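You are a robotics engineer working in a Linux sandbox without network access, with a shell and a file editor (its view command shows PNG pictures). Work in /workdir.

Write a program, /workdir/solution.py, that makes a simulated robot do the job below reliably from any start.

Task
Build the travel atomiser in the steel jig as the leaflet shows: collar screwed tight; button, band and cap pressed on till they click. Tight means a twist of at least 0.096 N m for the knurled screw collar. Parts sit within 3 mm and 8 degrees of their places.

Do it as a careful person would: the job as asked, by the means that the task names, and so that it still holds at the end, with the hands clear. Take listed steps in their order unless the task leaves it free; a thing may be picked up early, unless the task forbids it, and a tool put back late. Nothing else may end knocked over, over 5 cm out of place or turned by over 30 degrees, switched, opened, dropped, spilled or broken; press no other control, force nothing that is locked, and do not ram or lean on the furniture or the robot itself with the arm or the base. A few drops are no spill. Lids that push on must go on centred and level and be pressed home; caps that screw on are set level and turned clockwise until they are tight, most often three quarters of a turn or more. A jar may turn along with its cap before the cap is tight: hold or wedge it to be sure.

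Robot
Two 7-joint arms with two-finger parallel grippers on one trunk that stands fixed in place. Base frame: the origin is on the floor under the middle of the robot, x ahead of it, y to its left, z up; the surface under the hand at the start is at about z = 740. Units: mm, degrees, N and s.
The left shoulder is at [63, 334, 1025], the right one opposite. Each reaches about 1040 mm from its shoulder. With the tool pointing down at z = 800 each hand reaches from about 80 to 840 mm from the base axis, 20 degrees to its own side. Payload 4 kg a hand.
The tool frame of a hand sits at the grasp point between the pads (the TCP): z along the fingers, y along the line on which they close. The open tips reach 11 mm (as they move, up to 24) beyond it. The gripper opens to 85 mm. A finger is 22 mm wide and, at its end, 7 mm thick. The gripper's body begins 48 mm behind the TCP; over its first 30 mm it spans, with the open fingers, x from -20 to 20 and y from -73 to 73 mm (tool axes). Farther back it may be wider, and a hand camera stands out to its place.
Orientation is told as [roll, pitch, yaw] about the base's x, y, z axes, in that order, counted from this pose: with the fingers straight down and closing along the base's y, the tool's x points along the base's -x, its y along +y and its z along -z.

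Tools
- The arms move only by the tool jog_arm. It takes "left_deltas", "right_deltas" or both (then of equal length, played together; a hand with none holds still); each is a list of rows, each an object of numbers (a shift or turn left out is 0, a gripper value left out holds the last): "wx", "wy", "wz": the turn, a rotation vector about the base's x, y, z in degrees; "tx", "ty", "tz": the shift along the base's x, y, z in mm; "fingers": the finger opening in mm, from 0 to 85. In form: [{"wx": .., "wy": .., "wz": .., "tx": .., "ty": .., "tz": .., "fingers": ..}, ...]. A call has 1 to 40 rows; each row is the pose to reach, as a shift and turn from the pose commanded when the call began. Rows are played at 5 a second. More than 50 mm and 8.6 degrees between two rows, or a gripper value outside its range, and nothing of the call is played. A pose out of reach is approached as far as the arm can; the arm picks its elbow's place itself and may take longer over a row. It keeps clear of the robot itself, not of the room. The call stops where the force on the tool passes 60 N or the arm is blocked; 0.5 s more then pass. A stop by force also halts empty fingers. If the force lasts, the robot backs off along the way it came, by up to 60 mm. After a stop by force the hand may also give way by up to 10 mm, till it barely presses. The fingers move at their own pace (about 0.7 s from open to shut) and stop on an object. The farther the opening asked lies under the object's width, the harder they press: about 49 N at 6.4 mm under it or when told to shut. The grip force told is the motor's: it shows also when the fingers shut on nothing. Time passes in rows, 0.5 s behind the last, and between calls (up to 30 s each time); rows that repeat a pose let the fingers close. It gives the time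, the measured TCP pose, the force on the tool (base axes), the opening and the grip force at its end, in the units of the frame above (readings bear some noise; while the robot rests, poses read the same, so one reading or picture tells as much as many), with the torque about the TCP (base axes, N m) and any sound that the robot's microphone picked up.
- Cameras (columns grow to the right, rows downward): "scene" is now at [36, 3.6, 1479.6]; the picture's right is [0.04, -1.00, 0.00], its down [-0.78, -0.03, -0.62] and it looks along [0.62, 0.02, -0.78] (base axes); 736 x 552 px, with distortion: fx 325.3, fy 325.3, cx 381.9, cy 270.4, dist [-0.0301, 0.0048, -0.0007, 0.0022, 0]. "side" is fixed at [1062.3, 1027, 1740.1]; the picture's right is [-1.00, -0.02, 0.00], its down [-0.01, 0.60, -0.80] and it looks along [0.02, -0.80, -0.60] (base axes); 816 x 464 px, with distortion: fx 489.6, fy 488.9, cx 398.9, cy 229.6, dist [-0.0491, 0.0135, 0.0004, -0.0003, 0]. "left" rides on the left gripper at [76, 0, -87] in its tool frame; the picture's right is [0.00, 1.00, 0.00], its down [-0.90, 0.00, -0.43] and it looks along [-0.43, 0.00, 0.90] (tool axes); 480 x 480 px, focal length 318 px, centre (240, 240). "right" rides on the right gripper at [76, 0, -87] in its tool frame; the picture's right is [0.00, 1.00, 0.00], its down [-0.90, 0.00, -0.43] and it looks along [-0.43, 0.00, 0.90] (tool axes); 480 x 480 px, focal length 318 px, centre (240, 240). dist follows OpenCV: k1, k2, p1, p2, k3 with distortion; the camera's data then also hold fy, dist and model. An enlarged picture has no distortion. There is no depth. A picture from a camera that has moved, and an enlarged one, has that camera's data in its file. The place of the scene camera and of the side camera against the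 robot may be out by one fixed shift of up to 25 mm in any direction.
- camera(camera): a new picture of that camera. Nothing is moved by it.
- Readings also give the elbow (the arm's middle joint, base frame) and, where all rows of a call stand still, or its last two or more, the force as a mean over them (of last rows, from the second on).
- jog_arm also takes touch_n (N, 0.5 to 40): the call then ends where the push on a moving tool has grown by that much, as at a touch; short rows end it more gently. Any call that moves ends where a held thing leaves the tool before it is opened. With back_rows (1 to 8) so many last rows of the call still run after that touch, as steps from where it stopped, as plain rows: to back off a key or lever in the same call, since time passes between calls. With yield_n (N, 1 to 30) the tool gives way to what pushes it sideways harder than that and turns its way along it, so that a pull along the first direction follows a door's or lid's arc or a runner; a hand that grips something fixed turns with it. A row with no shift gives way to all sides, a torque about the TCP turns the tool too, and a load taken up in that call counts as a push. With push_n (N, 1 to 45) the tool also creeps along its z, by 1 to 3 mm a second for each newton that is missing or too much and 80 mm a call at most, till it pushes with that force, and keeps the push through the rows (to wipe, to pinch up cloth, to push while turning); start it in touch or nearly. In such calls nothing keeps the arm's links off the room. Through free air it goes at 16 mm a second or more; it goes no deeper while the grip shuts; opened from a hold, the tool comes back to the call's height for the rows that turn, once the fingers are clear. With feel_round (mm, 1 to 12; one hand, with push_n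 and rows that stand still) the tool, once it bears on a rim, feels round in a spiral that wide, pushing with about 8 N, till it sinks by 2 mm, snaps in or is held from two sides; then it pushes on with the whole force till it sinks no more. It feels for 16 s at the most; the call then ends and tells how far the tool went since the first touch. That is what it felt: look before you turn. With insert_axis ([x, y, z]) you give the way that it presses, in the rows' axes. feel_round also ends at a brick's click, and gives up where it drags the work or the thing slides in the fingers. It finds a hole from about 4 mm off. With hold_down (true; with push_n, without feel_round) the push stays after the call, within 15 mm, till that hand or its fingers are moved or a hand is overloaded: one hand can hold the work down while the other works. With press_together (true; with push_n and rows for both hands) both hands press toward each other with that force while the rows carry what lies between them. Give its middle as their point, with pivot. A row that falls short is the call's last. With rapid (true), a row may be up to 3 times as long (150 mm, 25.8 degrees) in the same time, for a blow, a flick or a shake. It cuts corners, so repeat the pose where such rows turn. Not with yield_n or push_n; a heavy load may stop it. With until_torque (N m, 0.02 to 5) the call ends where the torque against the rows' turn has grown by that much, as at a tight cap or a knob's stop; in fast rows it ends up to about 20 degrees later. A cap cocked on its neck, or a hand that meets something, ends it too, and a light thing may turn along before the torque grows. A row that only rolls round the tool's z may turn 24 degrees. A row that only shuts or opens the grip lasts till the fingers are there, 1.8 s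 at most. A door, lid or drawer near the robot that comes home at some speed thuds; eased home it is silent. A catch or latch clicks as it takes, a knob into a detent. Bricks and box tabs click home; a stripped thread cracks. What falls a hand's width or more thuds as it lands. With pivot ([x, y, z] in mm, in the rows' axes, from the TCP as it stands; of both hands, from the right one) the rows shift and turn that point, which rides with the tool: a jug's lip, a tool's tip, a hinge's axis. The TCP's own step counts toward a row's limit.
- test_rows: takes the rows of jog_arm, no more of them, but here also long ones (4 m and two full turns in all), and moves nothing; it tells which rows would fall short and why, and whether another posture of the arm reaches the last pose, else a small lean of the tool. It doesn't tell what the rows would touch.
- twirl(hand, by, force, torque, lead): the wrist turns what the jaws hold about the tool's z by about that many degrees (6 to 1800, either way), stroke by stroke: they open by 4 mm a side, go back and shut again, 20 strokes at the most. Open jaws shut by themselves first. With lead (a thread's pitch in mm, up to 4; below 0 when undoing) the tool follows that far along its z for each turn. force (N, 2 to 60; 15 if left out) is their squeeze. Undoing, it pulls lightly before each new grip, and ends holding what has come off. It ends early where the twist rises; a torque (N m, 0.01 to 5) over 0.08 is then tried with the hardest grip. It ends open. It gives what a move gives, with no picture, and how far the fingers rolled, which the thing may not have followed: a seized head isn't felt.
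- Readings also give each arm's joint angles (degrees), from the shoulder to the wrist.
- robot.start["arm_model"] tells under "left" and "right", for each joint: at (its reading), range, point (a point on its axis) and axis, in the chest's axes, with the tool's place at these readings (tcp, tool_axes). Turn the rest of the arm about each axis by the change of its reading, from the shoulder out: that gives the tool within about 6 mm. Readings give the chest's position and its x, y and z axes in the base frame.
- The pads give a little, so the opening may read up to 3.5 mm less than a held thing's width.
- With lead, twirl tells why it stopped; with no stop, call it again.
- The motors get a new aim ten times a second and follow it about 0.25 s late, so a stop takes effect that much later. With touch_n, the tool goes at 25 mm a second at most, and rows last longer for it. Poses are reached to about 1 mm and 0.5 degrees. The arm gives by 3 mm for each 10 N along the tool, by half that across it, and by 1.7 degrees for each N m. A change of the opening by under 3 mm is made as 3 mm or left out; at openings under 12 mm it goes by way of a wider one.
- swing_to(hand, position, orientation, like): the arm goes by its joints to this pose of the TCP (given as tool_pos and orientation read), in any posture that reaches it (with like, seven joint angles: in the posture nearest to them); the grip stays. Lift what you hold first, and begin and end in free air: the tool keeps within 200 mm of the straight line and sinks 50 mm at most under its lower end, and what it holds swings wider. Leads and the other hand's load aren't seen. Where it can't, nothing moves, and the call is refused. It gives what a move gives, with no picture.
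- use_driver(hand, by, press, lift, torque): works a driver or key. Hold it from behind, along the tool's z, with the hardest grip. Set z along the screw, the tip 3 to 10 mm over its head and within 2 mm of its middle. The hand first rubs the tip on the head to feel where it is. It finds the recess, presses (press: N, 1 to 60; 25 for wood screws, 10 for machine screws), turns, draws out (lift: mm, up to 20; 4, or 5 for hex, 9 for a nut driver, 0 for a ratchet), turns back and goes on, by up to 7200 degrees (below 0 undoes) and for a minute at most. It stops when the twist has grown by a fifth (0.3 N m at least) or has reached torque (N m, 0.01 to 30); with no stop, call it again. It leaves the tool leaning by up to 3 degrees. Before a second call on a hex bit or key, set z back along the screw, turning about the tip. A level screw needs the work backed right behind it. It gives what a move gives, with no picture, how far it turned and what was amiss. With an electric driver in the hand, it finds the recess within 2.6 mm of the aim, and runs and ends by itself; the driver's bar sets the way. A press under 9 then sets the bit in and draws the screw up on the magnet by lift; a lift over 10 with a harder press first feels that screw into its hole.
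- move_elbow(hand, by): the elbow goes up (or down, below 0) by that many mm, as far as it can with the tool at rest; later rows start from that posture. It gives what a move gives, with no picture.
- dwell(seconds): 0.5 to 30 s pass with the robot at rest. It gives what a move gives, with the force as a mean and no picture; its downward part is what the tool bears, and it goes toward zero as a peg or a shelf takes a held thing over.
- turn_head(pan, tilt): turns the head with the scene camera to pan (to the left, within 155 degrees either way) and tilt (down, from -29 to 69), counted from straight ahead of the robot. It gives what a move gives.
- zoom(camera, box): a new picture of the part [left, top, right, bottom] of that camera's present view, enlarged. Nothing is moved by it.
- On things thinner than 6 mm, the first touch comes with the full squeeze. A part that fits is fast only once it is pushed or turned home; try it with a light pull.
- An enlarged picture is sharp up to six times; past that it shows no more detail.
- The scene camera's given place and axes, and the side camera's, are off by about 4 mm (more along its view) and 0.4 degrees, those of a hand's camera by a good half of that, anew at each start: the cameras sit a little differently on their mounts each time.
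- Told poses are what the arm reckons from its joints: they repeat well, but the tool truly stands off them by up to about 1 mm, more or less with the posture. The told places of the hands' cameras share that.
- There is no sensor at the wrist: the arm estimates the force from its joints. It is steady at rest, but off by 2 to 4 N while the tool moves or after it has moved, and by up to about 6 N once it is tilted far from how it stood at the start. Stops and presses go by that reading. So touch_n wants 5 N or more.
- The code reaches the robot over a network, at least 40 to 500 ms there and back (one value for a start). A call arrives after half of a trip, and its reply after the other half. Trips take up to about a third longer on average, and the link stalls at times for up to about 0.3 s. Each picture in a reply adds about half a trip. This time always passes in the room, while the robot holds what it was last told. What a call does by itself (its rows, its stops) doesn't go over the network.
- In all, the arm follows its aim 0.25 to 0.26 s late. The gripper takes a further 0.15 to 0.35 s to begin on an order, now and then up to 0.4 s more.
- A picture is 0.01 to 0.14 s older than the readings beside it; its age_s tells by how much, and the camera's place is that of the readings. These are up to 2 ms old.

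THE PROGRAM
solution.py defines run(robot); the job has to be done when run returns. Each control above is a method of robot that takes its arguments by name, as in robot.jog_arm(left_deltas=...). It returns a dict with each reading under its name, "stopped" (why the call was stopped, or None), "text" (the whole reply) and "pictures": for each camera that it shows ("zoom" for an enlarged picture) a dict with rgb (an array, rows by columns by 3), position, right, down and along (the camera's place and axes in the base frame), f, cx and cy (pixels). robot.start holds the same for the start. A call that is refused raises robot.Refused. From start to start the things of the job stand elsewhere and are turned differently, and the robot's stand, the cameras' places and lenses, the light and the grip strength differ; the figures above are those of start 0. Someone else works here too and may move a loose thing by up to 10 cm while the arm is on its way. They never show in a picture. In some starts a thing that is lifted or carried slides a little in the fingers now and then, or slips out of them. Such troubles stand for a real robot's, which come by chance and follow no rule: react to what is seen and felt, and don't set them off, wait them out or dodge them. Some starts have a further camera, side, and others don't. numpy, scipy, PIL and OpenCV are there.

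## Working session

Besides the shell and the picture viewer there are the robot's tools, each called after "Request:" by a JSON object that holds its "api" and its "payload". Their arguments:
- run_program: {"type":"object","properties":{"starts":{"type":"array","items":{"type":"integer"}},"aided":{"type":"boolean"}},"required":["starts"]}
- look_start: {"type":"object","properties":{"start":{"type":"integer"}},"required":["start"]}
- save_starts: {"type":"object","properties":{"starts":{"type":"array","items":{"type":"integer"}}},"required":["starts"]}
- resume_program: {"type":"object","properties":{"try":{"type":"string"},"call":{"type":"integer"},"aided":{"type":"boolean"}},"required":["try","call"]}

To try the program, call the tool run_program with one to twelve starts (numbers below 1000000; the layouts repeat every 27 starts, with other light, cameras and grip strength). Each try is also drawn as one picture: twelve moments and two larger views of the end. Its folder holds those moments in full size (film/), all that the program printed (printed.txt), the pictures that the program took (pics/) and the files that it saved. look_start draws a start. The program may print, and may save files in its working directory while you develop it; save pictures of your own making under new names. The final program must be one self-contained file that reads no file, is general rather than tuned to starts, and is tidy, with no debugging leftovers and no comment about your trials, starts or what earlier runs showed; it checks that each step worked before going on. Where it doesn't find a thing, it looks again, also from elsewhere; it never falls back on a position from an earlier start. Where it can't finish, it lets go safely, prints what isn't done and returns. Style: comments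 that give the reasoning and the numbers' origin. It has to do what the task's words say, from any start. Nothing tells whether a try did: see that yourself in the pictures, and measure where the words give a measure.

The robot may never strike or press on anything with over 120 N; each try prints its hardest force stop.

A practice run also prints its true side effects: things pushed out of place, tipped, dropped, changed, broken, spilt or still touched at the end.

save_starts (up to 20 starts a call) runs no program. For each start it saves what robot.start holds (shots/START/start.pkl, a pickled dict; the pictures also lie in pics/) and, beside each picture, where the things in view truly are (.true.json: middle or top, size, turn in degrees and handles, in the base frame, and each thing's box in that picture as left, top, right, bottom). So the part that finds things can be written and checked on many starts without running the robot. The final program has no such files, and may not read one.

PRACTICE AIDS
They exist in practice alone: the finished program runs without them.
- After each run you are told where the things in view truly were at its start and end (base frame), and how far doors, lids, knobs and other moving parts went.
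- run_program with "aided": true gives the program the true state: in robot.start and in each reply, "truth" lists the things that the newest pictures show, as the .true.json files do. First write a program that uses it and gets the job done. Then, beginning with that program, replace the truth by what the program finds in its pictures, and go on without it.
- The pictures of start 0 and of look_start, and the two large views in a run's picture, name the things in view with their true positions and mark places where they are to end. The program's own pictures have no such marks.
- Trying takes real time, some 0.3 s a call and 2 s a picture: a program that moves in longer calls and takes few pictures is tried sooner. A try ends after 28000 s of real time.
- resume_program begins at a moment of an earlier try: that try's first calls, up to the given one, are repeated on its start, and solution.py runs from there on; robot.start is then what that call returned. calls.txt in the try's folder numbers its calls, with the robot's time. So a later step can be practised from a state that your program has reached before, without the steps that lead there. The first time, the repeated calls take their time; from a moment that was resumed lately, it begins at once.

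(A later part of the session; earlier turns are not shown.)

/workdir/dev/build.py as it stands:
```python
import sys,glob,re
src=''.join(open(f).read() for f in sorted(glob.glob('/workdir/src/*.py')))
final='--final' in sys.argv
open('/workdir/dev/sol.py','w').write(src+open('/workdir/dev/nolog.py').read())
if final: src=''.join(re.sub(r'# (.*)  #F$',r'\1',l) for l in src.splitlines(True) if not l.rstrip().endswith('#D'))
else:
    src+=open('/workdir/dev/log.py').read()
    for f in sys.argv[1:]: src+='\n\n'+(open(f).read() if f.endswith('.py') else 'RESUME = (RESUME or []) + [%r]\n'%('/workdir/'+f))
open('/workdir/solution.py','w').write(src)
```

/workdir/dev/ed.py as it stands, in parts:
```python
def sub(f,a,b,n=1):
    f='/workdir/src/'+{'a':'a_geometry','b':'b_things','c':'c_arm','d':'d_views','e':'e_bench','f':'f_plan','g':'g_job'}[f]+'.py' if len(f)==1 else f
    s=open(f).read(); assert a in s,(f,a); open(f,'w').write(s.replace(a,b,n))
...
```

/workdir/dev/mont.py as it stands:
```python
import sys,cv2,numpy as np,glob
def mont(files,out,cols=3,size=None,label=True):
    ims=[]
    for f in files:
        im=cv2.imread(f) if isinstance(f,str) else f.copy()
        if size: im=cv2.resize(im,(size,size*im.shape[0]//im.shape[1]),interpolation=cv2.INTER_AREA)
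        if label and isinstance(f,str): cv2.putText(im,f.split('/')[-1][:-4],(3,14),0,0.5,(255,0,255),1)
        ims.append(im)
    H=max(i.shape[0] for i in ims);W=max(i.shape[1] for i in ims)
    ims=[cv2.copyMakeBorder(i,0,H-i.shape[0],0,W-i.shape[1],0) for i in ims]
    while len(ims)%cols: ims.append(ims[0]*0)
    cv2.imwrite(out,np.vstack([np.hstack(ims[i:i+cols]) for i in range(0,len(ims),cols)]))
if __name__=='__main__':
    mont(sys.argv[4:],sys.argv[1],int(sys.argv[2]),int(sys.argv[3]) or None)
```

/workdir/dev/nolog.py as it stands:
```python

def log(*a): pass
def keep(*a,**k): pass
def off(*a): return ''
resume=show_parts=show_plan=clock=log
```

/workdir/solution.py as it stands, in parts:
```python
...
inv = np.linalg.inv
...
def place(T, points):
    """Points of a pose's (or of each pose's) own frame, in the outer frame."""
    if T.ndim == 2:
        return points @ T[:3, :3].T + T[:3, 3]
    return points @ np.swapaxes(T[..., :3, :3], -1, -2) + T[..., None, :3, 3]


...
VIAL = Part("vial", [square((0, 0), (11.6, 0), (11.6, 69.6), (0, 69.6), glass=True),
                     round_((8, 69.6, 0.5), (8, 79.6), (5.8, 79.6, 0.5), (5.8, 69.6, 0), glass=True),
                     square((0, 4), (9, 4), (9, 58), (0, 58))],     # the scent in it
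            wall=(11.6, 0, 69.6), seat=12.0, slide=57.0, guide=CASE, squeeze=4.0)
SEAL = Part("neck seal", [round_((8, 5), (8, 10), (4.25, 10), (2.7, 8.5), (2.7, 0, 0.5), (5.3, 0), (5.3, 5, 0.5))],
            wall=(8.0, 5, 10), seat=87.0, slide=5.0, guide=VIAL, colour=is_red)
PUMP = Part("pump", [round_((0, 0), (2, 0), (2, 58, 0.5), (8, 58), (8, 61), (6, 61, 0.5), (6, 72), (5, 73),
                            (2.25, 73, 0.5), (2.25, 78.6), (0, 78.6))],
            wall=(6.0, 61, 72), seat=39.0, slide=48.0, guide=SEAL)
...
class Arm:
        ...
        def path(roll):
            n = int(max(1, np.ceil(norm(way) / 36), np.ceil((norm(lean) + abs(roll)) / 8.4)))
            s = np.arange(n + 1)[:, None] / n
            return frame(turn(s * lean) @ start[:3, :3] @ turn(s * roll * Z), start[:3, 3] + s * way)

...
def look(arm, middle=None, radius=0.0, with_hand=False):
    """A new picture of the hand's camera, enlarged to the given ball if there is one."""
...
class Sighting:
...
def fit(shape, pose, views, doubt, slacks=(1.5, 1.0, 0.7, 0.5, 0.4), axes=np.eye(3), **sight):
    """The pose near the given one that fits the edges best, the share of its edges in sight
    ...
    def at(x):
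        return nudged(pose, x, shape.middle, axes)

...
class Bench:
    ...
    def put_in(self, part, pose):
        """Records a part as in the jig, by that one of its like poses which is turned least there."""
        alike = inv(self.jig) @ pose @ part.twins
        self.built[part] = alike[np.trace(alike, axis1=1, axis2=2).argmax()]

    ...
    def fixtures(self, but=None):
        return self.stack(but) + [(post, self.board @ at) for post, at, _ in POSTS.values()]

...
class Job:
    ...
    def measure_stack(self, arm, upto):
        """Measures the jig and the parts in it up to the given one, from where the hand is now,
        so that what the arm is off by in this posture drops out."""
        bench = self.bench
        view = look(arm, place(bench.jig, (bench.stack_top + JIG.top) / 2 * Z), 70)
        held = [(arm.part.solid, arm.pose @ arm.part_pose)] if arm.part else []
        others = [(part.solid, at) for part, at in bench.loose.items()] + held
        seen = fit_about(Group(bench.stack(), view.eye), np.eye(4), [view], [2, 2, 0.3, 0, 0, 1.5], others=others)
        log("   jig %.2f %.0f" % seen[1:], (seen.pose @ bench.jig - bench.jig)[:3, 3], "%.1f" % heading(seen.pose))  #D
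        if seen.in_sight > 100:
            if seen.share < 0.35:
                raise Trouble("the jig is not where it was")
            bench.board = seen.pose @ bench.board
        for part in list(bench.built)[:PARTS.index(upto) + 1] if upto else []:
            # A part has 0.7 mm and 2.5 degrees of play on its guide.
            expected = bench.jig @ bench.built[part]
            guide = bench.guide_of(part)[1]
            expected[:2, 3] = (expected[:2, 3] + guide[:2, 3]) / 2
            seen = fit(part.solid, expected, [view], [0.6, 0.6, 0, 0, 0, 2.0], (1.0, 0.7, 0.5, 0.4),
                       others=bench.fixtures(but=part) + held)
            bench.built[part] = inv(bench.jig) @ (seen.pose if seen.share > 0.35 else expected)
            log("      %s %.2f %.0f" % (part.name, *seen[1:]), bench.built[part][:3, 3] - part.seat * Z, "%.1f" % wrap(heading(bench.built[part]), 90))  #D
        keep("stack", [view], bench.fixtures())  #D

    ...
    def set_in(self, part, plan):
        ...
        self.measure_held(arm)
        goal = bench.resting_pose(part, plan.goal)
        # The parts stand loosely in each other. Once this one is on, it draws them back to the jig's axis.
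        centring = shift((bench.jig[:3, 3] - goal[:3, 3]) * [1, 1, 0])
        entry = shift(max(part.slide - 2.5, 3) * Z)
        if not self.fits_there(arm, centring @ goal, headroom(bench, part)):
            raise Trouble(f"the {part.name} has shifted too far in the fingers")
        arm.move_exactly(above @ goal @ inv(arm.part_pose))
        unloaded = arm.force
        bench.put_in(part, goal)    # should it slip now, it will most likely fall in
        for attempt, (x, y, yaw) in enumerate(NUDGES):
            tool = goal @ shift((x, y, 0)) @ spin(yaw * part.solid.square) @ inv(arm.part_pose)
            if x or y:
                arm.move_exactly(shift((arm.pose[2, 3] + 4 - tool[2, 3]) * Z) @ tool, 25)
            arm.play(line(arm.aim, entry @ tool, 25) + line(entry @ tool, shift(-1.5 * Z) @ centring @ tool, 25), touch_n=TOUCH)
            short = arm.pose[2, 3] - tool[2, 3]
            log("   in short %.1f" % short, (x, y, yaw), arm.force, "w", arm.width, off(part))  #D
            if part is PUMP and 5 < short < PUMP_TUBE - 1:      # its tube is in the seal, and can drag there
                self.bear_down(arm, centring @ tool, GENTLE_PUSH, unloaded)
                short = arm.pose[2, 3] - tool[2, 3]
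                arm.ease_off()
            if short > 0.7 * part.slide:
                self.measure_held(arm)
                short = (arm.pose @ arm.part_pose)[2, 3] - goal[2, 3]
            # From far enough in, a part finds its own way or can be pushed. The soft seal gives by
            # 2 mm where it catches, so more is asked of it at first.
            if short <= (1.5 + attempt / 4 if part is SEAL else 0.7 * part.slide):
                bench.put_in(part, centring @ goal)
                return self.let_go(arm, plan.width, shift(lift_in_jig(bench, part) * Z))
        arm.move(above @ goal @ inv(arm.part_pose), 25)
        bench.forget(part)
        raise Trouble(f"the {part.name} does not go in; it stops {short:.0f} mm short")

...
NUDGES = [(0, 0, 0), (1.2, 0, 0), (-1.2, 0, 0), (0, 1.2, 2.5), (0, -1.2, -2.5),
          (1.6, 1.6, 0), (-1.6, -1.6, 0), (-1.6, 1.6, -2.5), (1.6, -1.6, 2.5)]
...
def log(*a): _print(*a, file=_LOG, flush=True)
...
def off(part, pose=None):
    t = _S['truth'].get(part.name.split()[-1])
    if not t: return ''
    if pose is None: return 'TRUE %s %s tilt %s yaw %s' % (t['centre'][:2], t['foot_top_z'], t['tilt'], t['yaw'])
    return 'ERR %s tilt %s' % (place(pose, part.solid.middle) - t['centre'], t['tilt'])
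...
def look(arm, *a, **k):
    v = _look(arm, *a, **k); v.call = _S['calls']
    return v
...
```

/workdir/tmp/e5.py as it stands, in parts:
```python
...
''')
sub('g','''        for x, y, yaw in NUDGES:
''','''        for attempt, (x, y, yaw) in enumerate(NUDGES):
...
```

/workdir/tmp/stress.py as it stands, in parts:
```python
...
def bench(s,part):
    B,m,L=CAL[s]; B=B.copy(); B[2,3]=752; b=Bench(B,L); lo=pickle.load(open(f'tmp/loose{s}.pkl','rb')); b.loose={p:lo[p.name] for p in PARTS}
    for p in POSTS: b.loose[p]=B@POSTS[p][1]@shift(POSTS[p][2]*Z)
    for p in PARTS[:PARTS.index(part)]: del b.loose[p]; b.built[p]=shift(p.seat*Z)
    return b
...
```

```bash
cd /workdir && cat src/d_views.py
```

```text
# ---------------------------------------------------------------------------------------------
# Pictures, and matching shapes to their edges
# ---------------------------------------------------------------------------------------------

Fit = namedtuple("Fit", "pose share in_sight")
BINS = 8    # edge directions are told apart in steps of 180 / BINS degrees


class View:
    """A hand camera's picture. What the hand covers is left out, unless `with_hand` is set."""

    def __init__(self, picture, arm, with_hand=False):
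        # The camera's place is reckoned from the tool's, since that is what the arm is steered by.
        # The place that comes with the picture differs from it by up to 2 mm.
        self.tool, self.told = arm.pose, arm.pose @ HAND_CAMERA
        self.arm, self.width, self.with_hand = arm, arm.width, with_hand
        self.f, self.rgb = picture["f"], np.ascontiguousarray(picture["rgb"])
        self.centre = np.array([picture["cx"], picture["cy"]]) - 0.5    # pixel middles are whole numbers
        self.size = np.array(self.rgb.shape[1::-1])
        # Edges are judged against the brightness round them, so that they count as much in the
        # shade as in the light. The 25 that is added keeps the grain of dark faces down.
        self.light = cv2.GaussianBlur(self.rgb.astype(np.float32) + 25, (0, 0), 0.8)
        self.painted, self.spread = {}, {}

    @property
    def pose(self):
        return self.told @ self.arm.mount

    @property
    def eye(self):
        return self.pose[:3, 3]

    def pixel(self, points):
        q = place(inv(self.pose), points)
        return self.centre + self.f * q[..., :2] / np.maximum(q[..., 2:], 1.0)

    def scale(self, point):
        """Pixels to a mm at this point."""
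        return self.f / max(place(inv(self.pose), point)[2], 1.0)

    def whole(self, pixels):
        """Rows and columns of the nearest pixels."""
        p = np.clip(pixels + 0.5, 0, self.size - 1).astype(int)
        return p[..., 1], p[..., 0]

    def shows(self, points):
        return self.free[self.whole(self.pixel(points))]

    def sample(self, image, pixels):
        """An image of this view's size, read at a two-dimensional array of pixel positions."""
        return cv2.remap(image, pixels.astype(np.float32), None, cv2.INTER_LINEAR, borderMode=cv2.BORDER_REPLICATE)

    @cached_property
    def free(self):
        """The pixels that count: not those of the hand, nor of the picture's rim."""
        free = np.zeros(self.size[::-1], np.uint8)
        free[2:-2, 2:-2] = 1
        if not self.with_hand:
            for side in (-1, 1):
                finger = grid([-12, 12], side * (self.width / 2 + np.array([-0.7, 13])), tip(self.width) + np.array([0, -48]))
                cv2.fillConvexPoly(free, cv2.convexHull(self.pixel(place(self.tool, finger)).astype(np.int32)), 0)
            balls = hand_balls(self.width)[PAD_BALLS:]
            for ball in balls[(balls[:, 2] > -70) & (balls[:, 3] > 7)]:
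                p = place(self.tool, ball[:3])
                cv2.circle(free, tuple(map(int, self.pixel(p))), int(1.2 * ball[3] * self.scale(p)), 0, -1)
        return free > 0

    @cached_property
    def counted(self):
        return self.free

    def besides(self, things, margin=1.0):
        """This view without the edges of known things, as they would bear out any shape laid along
        them. They are left out with a pixel and `margin` mm to each side."""
        known, counted, view = Group(things, self.eye), self.free.astype(np.uint8), copy(self)
        shown = self.shows(known.points)
        for point, way in zip(known.points[shown], known.ways[shown]):
            ends = self.pixel(point + np.outer([-1.5, 1.5], way)).round().astype(int).tolist()
            cv2.line(counted, *ends, 0, int(2 + 2 * margin * self.scale(point)))
        view.counted, view.spread = counted > 0, {}
        return view

    @cached_property
    def edges(self):
        """Thin edges, from 0 to 100 by their strength, in one layer for each direction."""
        gx, gy = (cv2.Sobel(np.log(self.light), cv2.CV_32F, *order, scale=1 / 8) for order in ((1, 0), (0, 1)))
        xx, xy, yy = (cv2.GaussianBlur(p.mean(2), (0, 0), 0.6) for p in (gx * gx, gx * gy, gy * gy))
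        power, across = np.hypot(xx - yy, 2 * xy), np.arctan2(2 * xy, xx - yy) / 2
        here = np.indices(power.shape)[::-1].transpose(1, 2, 0)
        step = np.stack([np.cos(across), np.sin(across)], -1)
        crest = (power >= self.sample(power, here + step)) & (power >= self.sample(power, here - step))
        # Half strength at 2.5 % a pixel: the wood's grain stays under that, the glass lies over it.
        strength = crest * power ** 2 / (power ** 2 + 0.025 ** 4)
        shares = (np.clip(2 - 1.6 * abs(wrap(across * BINS / np.pi - b, BINS)), 0, 1) for b in range(BINS))
        return np.array([np.round(100 * strength * share).astype(np.uint8) for share in shares])

    def near(self, colour, pixels=2):
        """The pixels that close to one of this colour; with no colour, all."""
        if colour not in self.painted:
            self.painted[colour] = (colour(self.light - 25) if colour else np.ones(self.size[::-1])).astype(np.uint8)
        return cv2.dilate(self.painted[colour], np.ones((2 * pixels + 1,) * 2, np.uint8))

    def evidence(self, slack, colour):
        """For each direction and pixel: what speaks for an edge within `slack` pixels, or against one."""
        slack = int(np.clip(round(slack), 1, 14))
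        if (slack, colour) not in self.spread:
            layers = []
            for edge in self.edges * (self.near(colour) * self.counted):
                layer = edge
                for d in range(1, slack + 1):
                    edge = cv2.dilate(edge, cv2.getStructuringElement((cv2.MORPH_RECT, cv2.MORPH_CROSS)[d % 2], (3, 3)))
                    layer = np.maximum(layer, cv2.convertScaleAbs(edge, alpha=1 - (d / (slack + 1)) ** 1.5))
                # Where edges crowd, as on the leaflet, finding one says less.
                layers.append(cv2.addWeighted(layer, 1, cv2.blur(layer, (8 * slack + 9,) * 2), -0.5, -20, dtype=cv2.CV_8S))
            self.spread = dict([*self.spread.items()][-2:])     # only the latest are kept, to spare memory
            self.spread[slack, colour] = np.array(layers) * self.counted
        return self.spread[slack, colour]

    def draw(self, shape, poses):
        """For each pose, the shape's edge points in sight: pixels, direction layers and weights."""
        M = (inv(self.pose) @ poses).astype(np.float32)
        R, middle = M[:, :3, :3], place(M, shape.middle[None])
        order, weights = shape.aspects
        side = (-(middle @ R)[:, 0] @ shape.SIDES.T).argmax(1)
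        q = place(M, shape.points[order[side]].astype(np.float32))
        way = shape.ways[order[side]].astype(np.float32) @ R.transpose(0, 2, 1)
        flat = q[..., :2] / np.maximum(q[..., 2:], 1.0)
        along = way[..., :2] - flat * way[..., 2:]
        layer = np.round(np.arctan2(along[..., 0], -along[..., 1]) * (BINS / np.pi)).astype(int) % BINS
        return self.centre + self.f * flat, layer, weights[side]


def look(arm, middle=None, radius=0.0, with_hand=False):
    """A new picture of the hand's camera, enlarged to the given ball if there is one."""
    if middle is None:
        picture = arm.robot.camera(camera=arm.side)["pictures"][arm.side]
    else:
        x, y, depth = place(inv(arm.pose @ HAND_CAMERA @ arm.mount), middle)
        half = np.clip(HAND_F * radius / max(depth, 1), HAND_SIZE / 12, HAND_SIZE / 2)     # sharp up to six times
        pixel = np.clip(HAND_SIZE / 2 + HAND_F * np.array([x, y]) / max(depth, 1), half, HAND_SIZE - half)
        picture = arm.robot.zoom(camera=arm.side, box=[*map(float, pixel - half), *map(float, pixel + half)])["pictures"]["zoom"]
    return View(picture, arm, with_hand)


def support(shape, poses, views, slack):
    """How well the pictures bear out each pose: mm of edge found within `slack` mm, less mm missed."""
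    total = np.zeros(len(poses))
    for view in views:
        pixels, layer, weights = view.draw(shape, poses)
        evidence = view.evidence(slack * view.scale(place(poses[0], shape.middle)), shape.colour)
        total += (evidence[(layer, *view.whole(pixels))] * weights).sum(1) / 100
    return total


def sweep(shape, poses, shifts, views, slack):
    """The support of every pose under every shift.

    Over a few cm a shift only moves the shape's picture, so each pose is drawn once, and all
    the sums make one product of a sparse matrix with a dense one.
    """
    total = np.zeros((len(poses), len(shifts)), np.float32)
    middle = place(poses, shape.middle[None]).mean((0, 1))
    for view in views:
        pixels, layer, weights = view.draw(shape, poses)
        moved = np.round(view.pixel(middle + shifts) - view.pixel(middle)).astype(int)
        rim = abs(moved).max() + 1
        evidence = view.evidence(slack * view.scale(middle), shape.colour)
        evidence = np.pad(evidence, ((0, 0), (2 * rim,) * 2, (2 * rim,) * 2))
        at = (np.clip(pixels + 0.5, -rim, view.size + rim - 1) + 2 * rim).astype(int)
        cells, which = np.unique(np.ravel_multi_index((layer, at[..., 1], at[..., 0]), evidence.shape), return_inverse=True)
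        rows = np.arange(len(poses) + 1) * weights.shape[1]
        drawn = sparse.csr_matrix((weights.astype(np.float32).ravel() / 100, which.ravel(), rows), (len(poses), len(cells)))
        total += in_batches(lambda steps: (drawn @ evidence.ravel()[cells[:, None] + steps].astype(np.float32)).T,
                            moved @ [1, evidence.shape[2]], 16).T
    return total


def nudged(poses, steps, pivot, axes=np.eye(3)):
    """Poses shifted by steps[:3] and turned by steps[3:], along the given axes, about a point of their own."""
    at = place(poses, pivot[None])[..., 0, :]
    R = turn(steps[..., 3:] @ axes.T) @ poses[..., :3, :3]
    return frame(R, at + steps[..., :3] @ axes.T - R @ pivot)


def climb(shape, poses, views, play, slacks, axes=np.eye(3), penalty=None):
    """Moves each pose uphill in support, by random steps of about `play` that shrink with the slack."""
    chance = np.random.default_rng(0)
    for slack in slacks:
        for size in np.geomspace(1, 0.35, 5) * slack / slacks[0]:
            steps = chance.normal(size=(len(poses), 32, 6)) * (chance.random((len(poses), 32, 6)) < 0.6) * play * size
            steps[:, 0] = 0
            tried = nudged(poses[:, None], steps, shape.middle, axes)
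            flat = tried.reshape(-1, 4, 4)
            score = (support(shape, flat, views, slack) - (penalty(flat) if penalty else 0)).reshape(len(poses), -1)
            poses = tried[np.arange(len(poses)), score.argmax(1)]
    order = np.argsort(-score.max(1))
    return poses[order], score.max(1)[order]


class Sighting:
    """A shape's edge points in one view, each paired with the nearest edge across it."""

    def __init__(self, view, shape, pose, slack, others=()):
        points = place(pose, shape.points)
        keep = shape.in_sight(place(inv(pose), view.eye))
        pixels = view.pixel(points)
        keep &= view.shows(points)
        for solid, at in others:
            keep[keep] = ~solid.hides(place(inv(at), points[keep]), place(inv(at), view.eye))
        self.view, self.points, pixels = view, shape.points[keep], pixels[keep]
        self.scale, self.counted = view.scale(place(pose, shape.middle)), view.counted[view.whole(pixels)]
        ways = shape.ways[keep] @ pose[:3, :3].T
        along = unit(view.pixel(points[keep] + 0.1 * ways) - pixels)
        self.normals = along[:, ::-1] * [1, -1]
        self.lengths = shape.weights[keep] * norm(np.cross(ways, unit(view.eye - points[keep])), axis=1)
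        if isinstance(shape, (Solid, Group)):
            # Edges that fall together in the picture, as those of a face seen edge-on, count
            # only once: a square of 3 mm holds no more than its diagonal.
            _, cell = np.unique(np.floor(pixels / (3 * self.scale)) @ [1, 1e4], return_inverse=True)
            self.lengths *= 4.2 / np.maximum(np.bincount(cell, self.lengths), 4.2)[cell]
        self.found, self.strengths = pixels, np.zeros(len(pixels))
        if keep.any():
            self.pair(along, max(slack * self.scale, 0.8), view.near(shape.colour) * view.counted)

    def pair(self, along, slack, allowed):
        across = np.arange(-round(5 * slack) - 3, round(5 * slack) + 4) / 2
        lines = self.found[:, None] + across[:, None] * self.normals[:, None]
        profile = np.mean([self.view.sample(self.view.light, lines + d * along[:, None]) for d in (-2, -1, 0, 1, 2)], 0)
        slope = np.sqrt(((profile[:, 2:] - profile[:, :-2]) ** 2).mean(2))
        before, here, after, across = slope[:, :-2], slope[:, 1:-1], slope[:, 2:], across[2:-2]
        contrast = here / profile[:, 2:-2].mean(2)
        strength = (here > before) * (here >= after) * contrast ** 4 / (contrast ** 4 + 0.02 ** 4)
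        strength *= allowed[self.view.whole(lines[:, 2:-2])]
        best = np.arange(len(here)), (strength * np.exp(-0.5 * (across / slack) ** 2)).argmax(1)
        crest = (before[best] - after[best]) / np.minimum(before[best] - 2 * here[best] + after[best], -1e-9) / 4
        self.found = self.found + (across[best[1]] + np.clip(crest, -0.25, 0.25))[:, None] * self.normals
        self.strengths = strength[best]

    def misses(self, pose):
        """How far, in mm, the edges found lie from those of the shape at this pose."""
        return ((self.view.pixel(place(pose, self.points)) - self.found) * self.normals).sum(1) / self.scale

    def borne_out(self, pose):
        """mm of edge found within half a mm (or a pixel) of its place, and mm of edge in sight.
        What falls on the edge of a known thing gets the share that chance would give it."""
        near = abs(self.misses(pose)) < max(0.5, 1 / self.scale)
        return np.array([self.lengths @ np.where(self.counted, self.strengths * near, 0.35), self.lengths.sum()])


def least_misses(misses, weights, doubt, x, slack):
    """A robust Gauss-Newton step on the numbers x, each of which is expected within its doubt of 0."""
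    r = misses(x)
    J = np.stack([misses(x + step) - r for step in 0.01 * np.eye(len(x))], 1) / 0.01
    step, prior = np.zeros(len(x)), 1 / np.maximum(doubt, 1e-3) ** 2
    for _ in range(6):
        w = weights / (1 + ((r + J @ step) / (0.5 * slack)) ** 2)
        step = -np.linalg.solve(J.T @ (J * w[:, None]) + np.diag(prior), J.T @ (w * r) + prior * x)
    return x + step


def fit(shape, pose, views, doubt, slacks=(1.5, 1.0, 0.7, 0.5, 0.4), axes=np.eye(3), **sight):
    """The pose near the given one that fits the edges best, the share of its edges in sight
    that bear it out, and their length. `doubt` is how far off the given pose may be: in three
    shifts and three turns, along the given axes. Against that, each mm of edge weighs as one
    reading that is good to a mm."""
    def at(x):
        return nudged(pose, x, shape.middle, axes)

    x = np.zeros(6)
    for slack in slacks:
        seen = [Sighting(view, shape, at(x), slack, **sight) for view in views]
        weights = np.concatenate([s.lengths * s.strengths for s in seen])
        x = least_misses(lambda x: np.concatenate([s.misses(at(x)) for s in seen]), weights, np.array(doubt), x, slack)
    found, in_sight = np.sum([s.borne_out(at(x)) for s in seen], 0)
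    return Fit(at(x), found / max(in_sight, 30.0), in_sight)


def fit_about(shape, pose, views, doubt, **options):
    """The best of the fits that start from the given pose and from beside it. Two postures of
    the arms can disagree by 3 mm, which is enough to mistake one edge for the next."""
    fits = [fit(shape, shift(step) @ pose, views, doubt, **options) for step in grid([0, -2.5, 2.5], [0, -2.5, 2.5], [0])]
    return max(fits, key=lambda seen: seen.share + 0.02 * (seen is fits[0]))


def best_fit(part, pose, steps, views, doubt, axes=np.eye(3), others=()):
    """The best fit of a part, starting from the pose and from the likeliest of the given steps away from it."""
    tried = nudged(pose, steps, part.solid.middle, axes)
    likely = tried[np.argsort(-support(part.sketch, tried, views, 1.8))[:8]]
    likely = climb(part.sketch, likely, views, 0.6 * np.array(doubt), (1.8, 1.0), axes)[0][:3]
    fits = [fit(part.solid, guess, views, doubt, axes=axes, others=others) for guess in [pose, *likely]]
    ends = np.outer([part.solid.foot, part.solid.top], Z)
    # Between near equals the one nearer to the given pose is the likelier.
    return max(fits, key=lambda seen: seen.share + 0.1 / (1 + ((place(seen.pose, ends) - place(pose, ends)) ** 2).sum() / 18))
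```

```bash
cd /workdir && python dev/mont.py tmp/m.png 3 480 runs/045_start63/k026_stack.jpg runs/045_start63/k027_held_neck_seal.jpg runs/045_start63/k028_examine_neck_seal.jpg runs/045_start63/k029_examine_neck_seal.jpg runs/045_start63/k032_held_neck_seal.jpg $(ls runs/045_start65/*held_neck_seal.jpg | head -1); cat dev/log.py | head -120
```

```text
import os, time, traceback, pickle
np.set_printoptions(precision=1, suppress=True, linewidth=200)
_KEY = {'case': CASE, 'vial': VIAL, 'seal': SEAL, 'pump': PUMP, 'collar': COLLAR, 'button': BUTTON, 'sleeve': SLEEVE, 'band': BAND, 'cap': CAP}
_LOG = open('log.txt', 'w'); _S = {'n': 0, 'truth': {}, 'calls': 0, 't': 0, 't0': time.time(), 'views': []}
_print = print
def log(*a): _print(*a, file=_LOG, flush=True)
def print(*a): _print(*a); log('!!', *a)
RESUME = None; LIMIT = 7500
def resume(job):
    if not RESUME: return False
    st = min((pickle.load(open(f, 'rb')) for f in RESUME), key=lambda st: sum(norm(a.pose - d['pose']) for a, d in zip(job.arms, st['arms']))); N = {p.name: p for p in PARTS}
    job.bench = b = Bench(st['board'], st['leaflet']); job.surveys = st['surveys']; _S['calls'] = st['calls']
    b.loose = {N[n]: T for n, T in st['loose'].items()}; b.built = {N[n]: T for n, T in st['built'].items()}; job.done = [N[n] for n in st['done']]
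    for a, d in zip(job.arms, st['arms']): a.__dict__.update(d); a.part = N.get(a.part)
    return True
def clock(job):
    if job:
        b = job.bench
        pickle.dump(dict(board=b.board, leaflet=b.leaflet, surveys=job.surveys, calls=_S['calls'], loose={p.name: T for p, T in b.loose.items()}, built={p.name: T for p, T in b.built.items()}, done=[p.name for p in job.done],
                         arms=[{**{k: v for k, v in a.__dict__.items() if k != 'robot'}, 'part': a.part and a.part.name} for a in job.arms]), open('state_%d.pkl' % _S['calls'], 'wb'))
    return 'call %d t %.0f real %.0f cpu %.0f' % (_S['calls'], _S['t'], time.time() - _S['t0'], time.process_time())
def off(part, pose=None):
    t = _S['truth'].get(part.name.split()[-1])
    if not t: return ''
    if pose is None: return 'TRUE %s %s tilt %s yaw %s' % (t['centre'][:2], t['foot_top_z'], t['tilt'], t['yaw'])
    return 'ERR %s tilt %s' % (place(pose, part.solid.middle) - t['centre'], t['tilt'])
def _overlay(v, items):
    im = v.rgb[:, :, ::-1].copy()
    for k, (shape, T) in enumerate(items):
        vis = shape.in_sight(place(inv(T), v.eye))
        for u in v.pixel(place(T, shape.points[vis])):
            if abs(u).max() < 5000: cv2.circle(im, tuple(np.round(u * 8).astype(int).tolist()), 6, [(255, 255, 0), (255, 0, 255), (0, 0, 255), (255, 0, 0)][k % 4], -1, cv2.LINE_AA, 3)
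    return im
def keep(name, views, items):
    for v in views:
        _S['n'] += 1; tag = 'k%03d_%s' % (_S['n'], name.replace(' ', '_'))
        cv2.imwrite(tag + '.jpg', _overlay(v, items))
        _S['views'].append(dict(tag=tag, call=getattr(v, 'call', None), told=v.told, f=v.f, centre=v.centre, side=v.arm.side, mount=v.arm.mount, width=v.width, with_hand=v.with_hand,
                                png=cv2.imencode('.png', v.rgb)[1], poses=[T for _, T in items]))
def show_parts(bench, views):
    log('parts', ' | '.join('%s %s t%.0f %s' % (p.name, place(T, p.solid.middle).round(), angle(T[:3, 2], Z), off(p, T)) for p, T in bench.loose.items()), 'MISSING', [p.name for p in PARTS if p not in bench.loose and p not in bench.built])
    keep('survey', views, bench.things())
def show_plan(part, plan, tag):
    log('   plan', tag, part.name, '%.1f' % plan.cost, *([] if plan.arm is None else [plan.arm.side, 'w %.0f pitch %.0f' % (plan.width, angle(plan.grasp[:3, 2], -Z)), plan.grasp[:3, 3]]))
class Spy:
    def __init__(s, r):
        s.r = r; s.start = dict(r.start); RESUME and s.start.setdefault('arm_model', pickle.load(open('/workdir/shots/0/start.pkl', 'rb'))['arm_model']); s.Refused = r.Refused; s.note(r.start)
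    def note(s, rep, name=''):
        for t in rep.get('truth', []) or []: _S['truth'][t['name'].split()[-1]] = t
        _S['t'] = rep.get('t', _S['t'])
        known = ('t:', 'left_', 'right_', 'chest', 'head')
        extra = [l[:170] for l in rep['text'].split('\n') if not l.startswith(known) and 'joints allow' not in l and 'stops so far' not in l]
        if extra and (name in ('jog_arm', 'swing_to') or 'fall short' in rep['text']): log('      > %d' % _S['calls'], name, extra)
        return rep
    def __getattr__(s, n):
        f = getattr(s.r, n)
        def call(*a, **k):
            _S['calls'] += 1
            if time.time() - _S['t0'] > LIMIT: raise TimeoutError('dev limit')
            return s.note(f(*a, **k), n)
        return call
_look = look
def look(arm, *a, **k):
    v = _look(arm, *a, **k); v.call = _S['calls']
    return v
_run = run
def run(robot):
    _S['t0'] = time.time()
    try: _run(Spy(robot))
    except Exception: log(traceback.format_exc()); _print('CRASH', traceback.format_exc()[-400:])
    log('end', clock(None)); pickle.dump(_S['views'], open('views.pkl', 'wb'))
```

View /workdir/tmp/m.png

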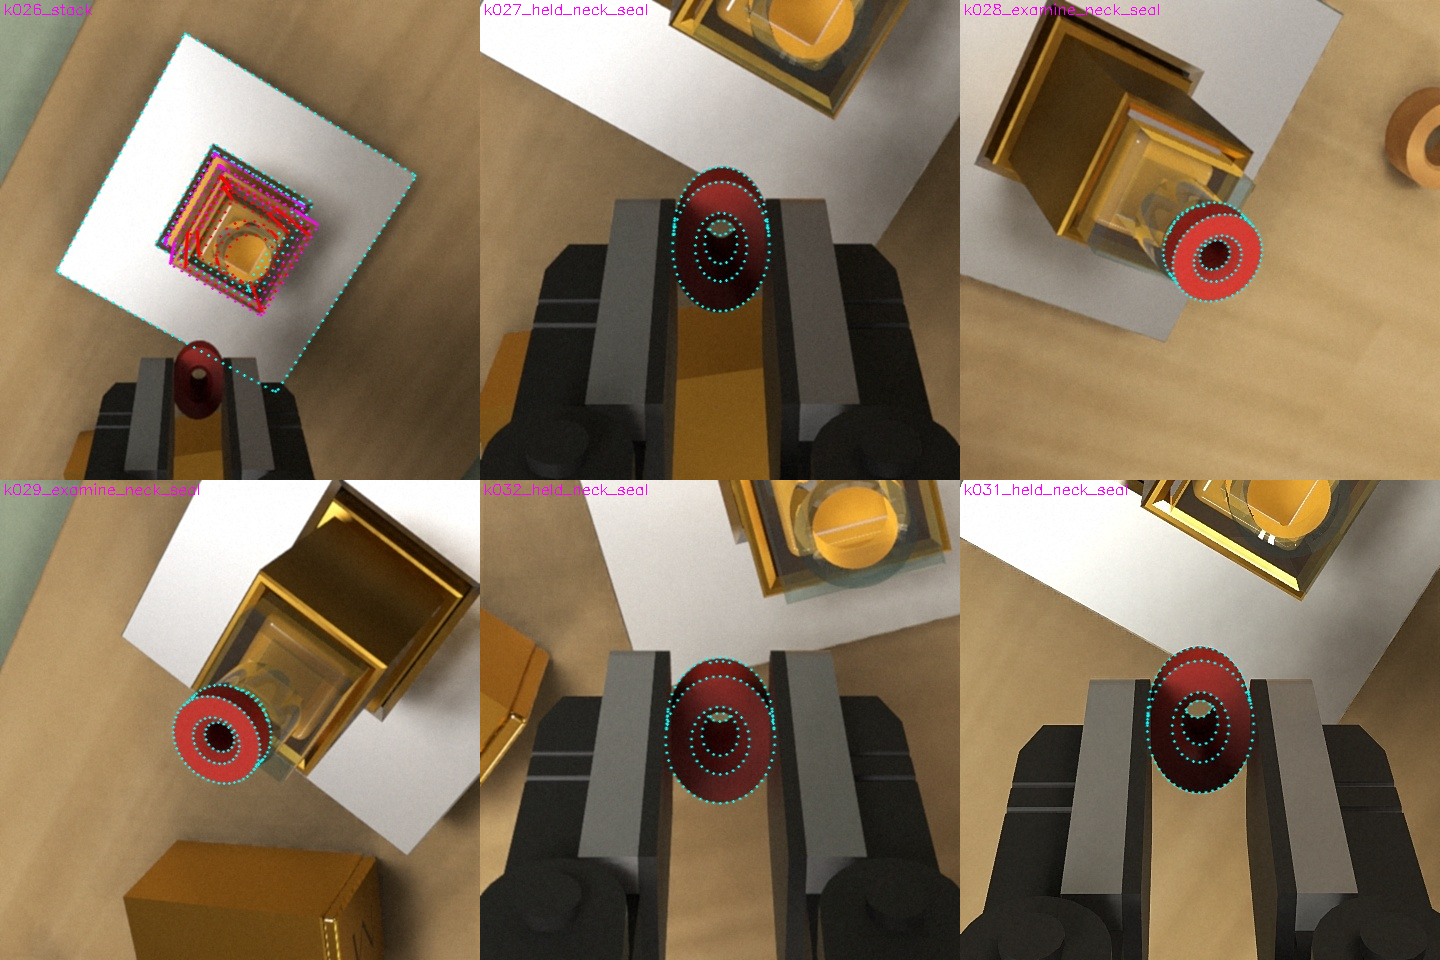

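```bash
cd /workdir && cp -r src src_ctx10 && cat dev/ed.py && python - <<'E'
import sys; sys.path.insert(0,'dev')
from ed import *
sub('g','''            seen = fit(part.solid, expected, [view], [0.6, 0.6, 0, 0, 0, 2.0], (1.0, 0.7, 0.5, 0.4),
                       others=bench.fixtures(but=part) + held)
''','''            wide = fit(part.solid, expected, [view], [0.6, 0.6, 0, 0, 0, 2.0], (1.0, 0.7, 0.5, 0.4), others=bench.fixtures(but=part) + held)  #D
            log("      wide %.2f %.0f" % wide[1:], (inv(bench.jig) @ wide.pose)[:2, 3])  #D
            if part is upto is VIAL:    # the faint glass neck leaves the seal only half a mm of play
                view = look(arm, place(expected, part.solid.top * Z), 24)
            seen = fit(part.solid, expected, [view], [0.6, 0.6, 0, 0, 0, 2.0], (1.0, 0.7, 0.5, 0.4),
                       others=bench.fixtures(but=part) + held)
''')
sub('g','''            # From far enough in, a part finds its own way or can be pushed. The soft seal gives by
            # 2 mm where it catches, so more is asked of it at first.
            if short <= (1.5 + attempt / 4 if part is SEAL else 0.7 * part.slide):
''','''            # From far enough in, a part finds its own way or can be pushed. The soft seal would work
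            # loose in the fingers with further tries; it is left where it stops, and looked at.
            if short <= (1 if part is SEAL else 0.7) * part.slide:
''')
sub('g','for attempt, (x, y, yaw) in enumerate(NUDGES):','for x, y, yaw in NUDGES:')
sub('g','''        unloaded = arm.force
        bench.put_in(part, goal)''','''        log("   above off", (arm.pose @ arm.part_pose - goal)[:2, 3], "centring", centring[:2, 3])  #D
        unloaded = arm.force
        bench.put_in(part, goal)''')
sub('g','''(x, y, yaw), arm.force, "w", arm.width, off(part))  #D''','''(x, y, yaw), (arm.pose @ arm.part_pose - goal)[:2, 3], arm.force, "w", arm.width, off(part))  #D''')
E
cat > tmp/upto_seal.py <<'E'
_fp = Job.fit_part
def _fit_part(self, part):
    if part is PUMP: raise TimeoutError('enough')
    return _fp(self, part)
Job.fit_part = _fit_part
E
python dev/build.py tmp/upto_seal.py && python -m py_compile solution.py && grep -n "def sub" -A8 dev/ed.py | head -5
```

```text
def sub(f,a,b,n=1):
    f='/workdir/src/'+{'a':'a_geometry','b':'b_things','c':'c_arm','d':'d_views','e':'e_bench','f':'f_plan','g':'g_job'}[f]+'.py' if len(f)==1 else f
    s=open(f).read(); assert a in s,(f,a); open(f,'w').write(s.replace(a,b,n))
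def between(f,a,b,new):
    f='/workdir/src/'+{'a':'a_geometry','b':'b_things','c':'c_arm','d':'d_views','e':'e_bench','f':'f_plan','g':'g_job'}[f]+'.py' if len(f)==1 else f
    s=open(f).read(); i=s.index(a); j=s.index(b,i) if b else len(s); open(f,'w').write(s[:i]+new+s[j:])
1:def sub(f,a,b,n=1):
2-    f='/workdir/src/'+{'a':'a_geometry','b':'b_things','c':'c_arm','d':'d_views','e':'e_bench','f':'f_plan','g':'g_job'}[f]+'.py' if len(f)==1 else f
3-    s=open(f).read(); assert a in s,(f,a); open(f,'w').write(s.replace(a,b,n))
4-def between(f,a,b,new):
5-    f='/workdir/src/'+{'a':'a_geometry','b':'b_things','c':'c_arm','d':'d_views','e':'e_bench','f':'f_plan','g':'g_job'}[f]+'.py' if len(f)==1 else f
```

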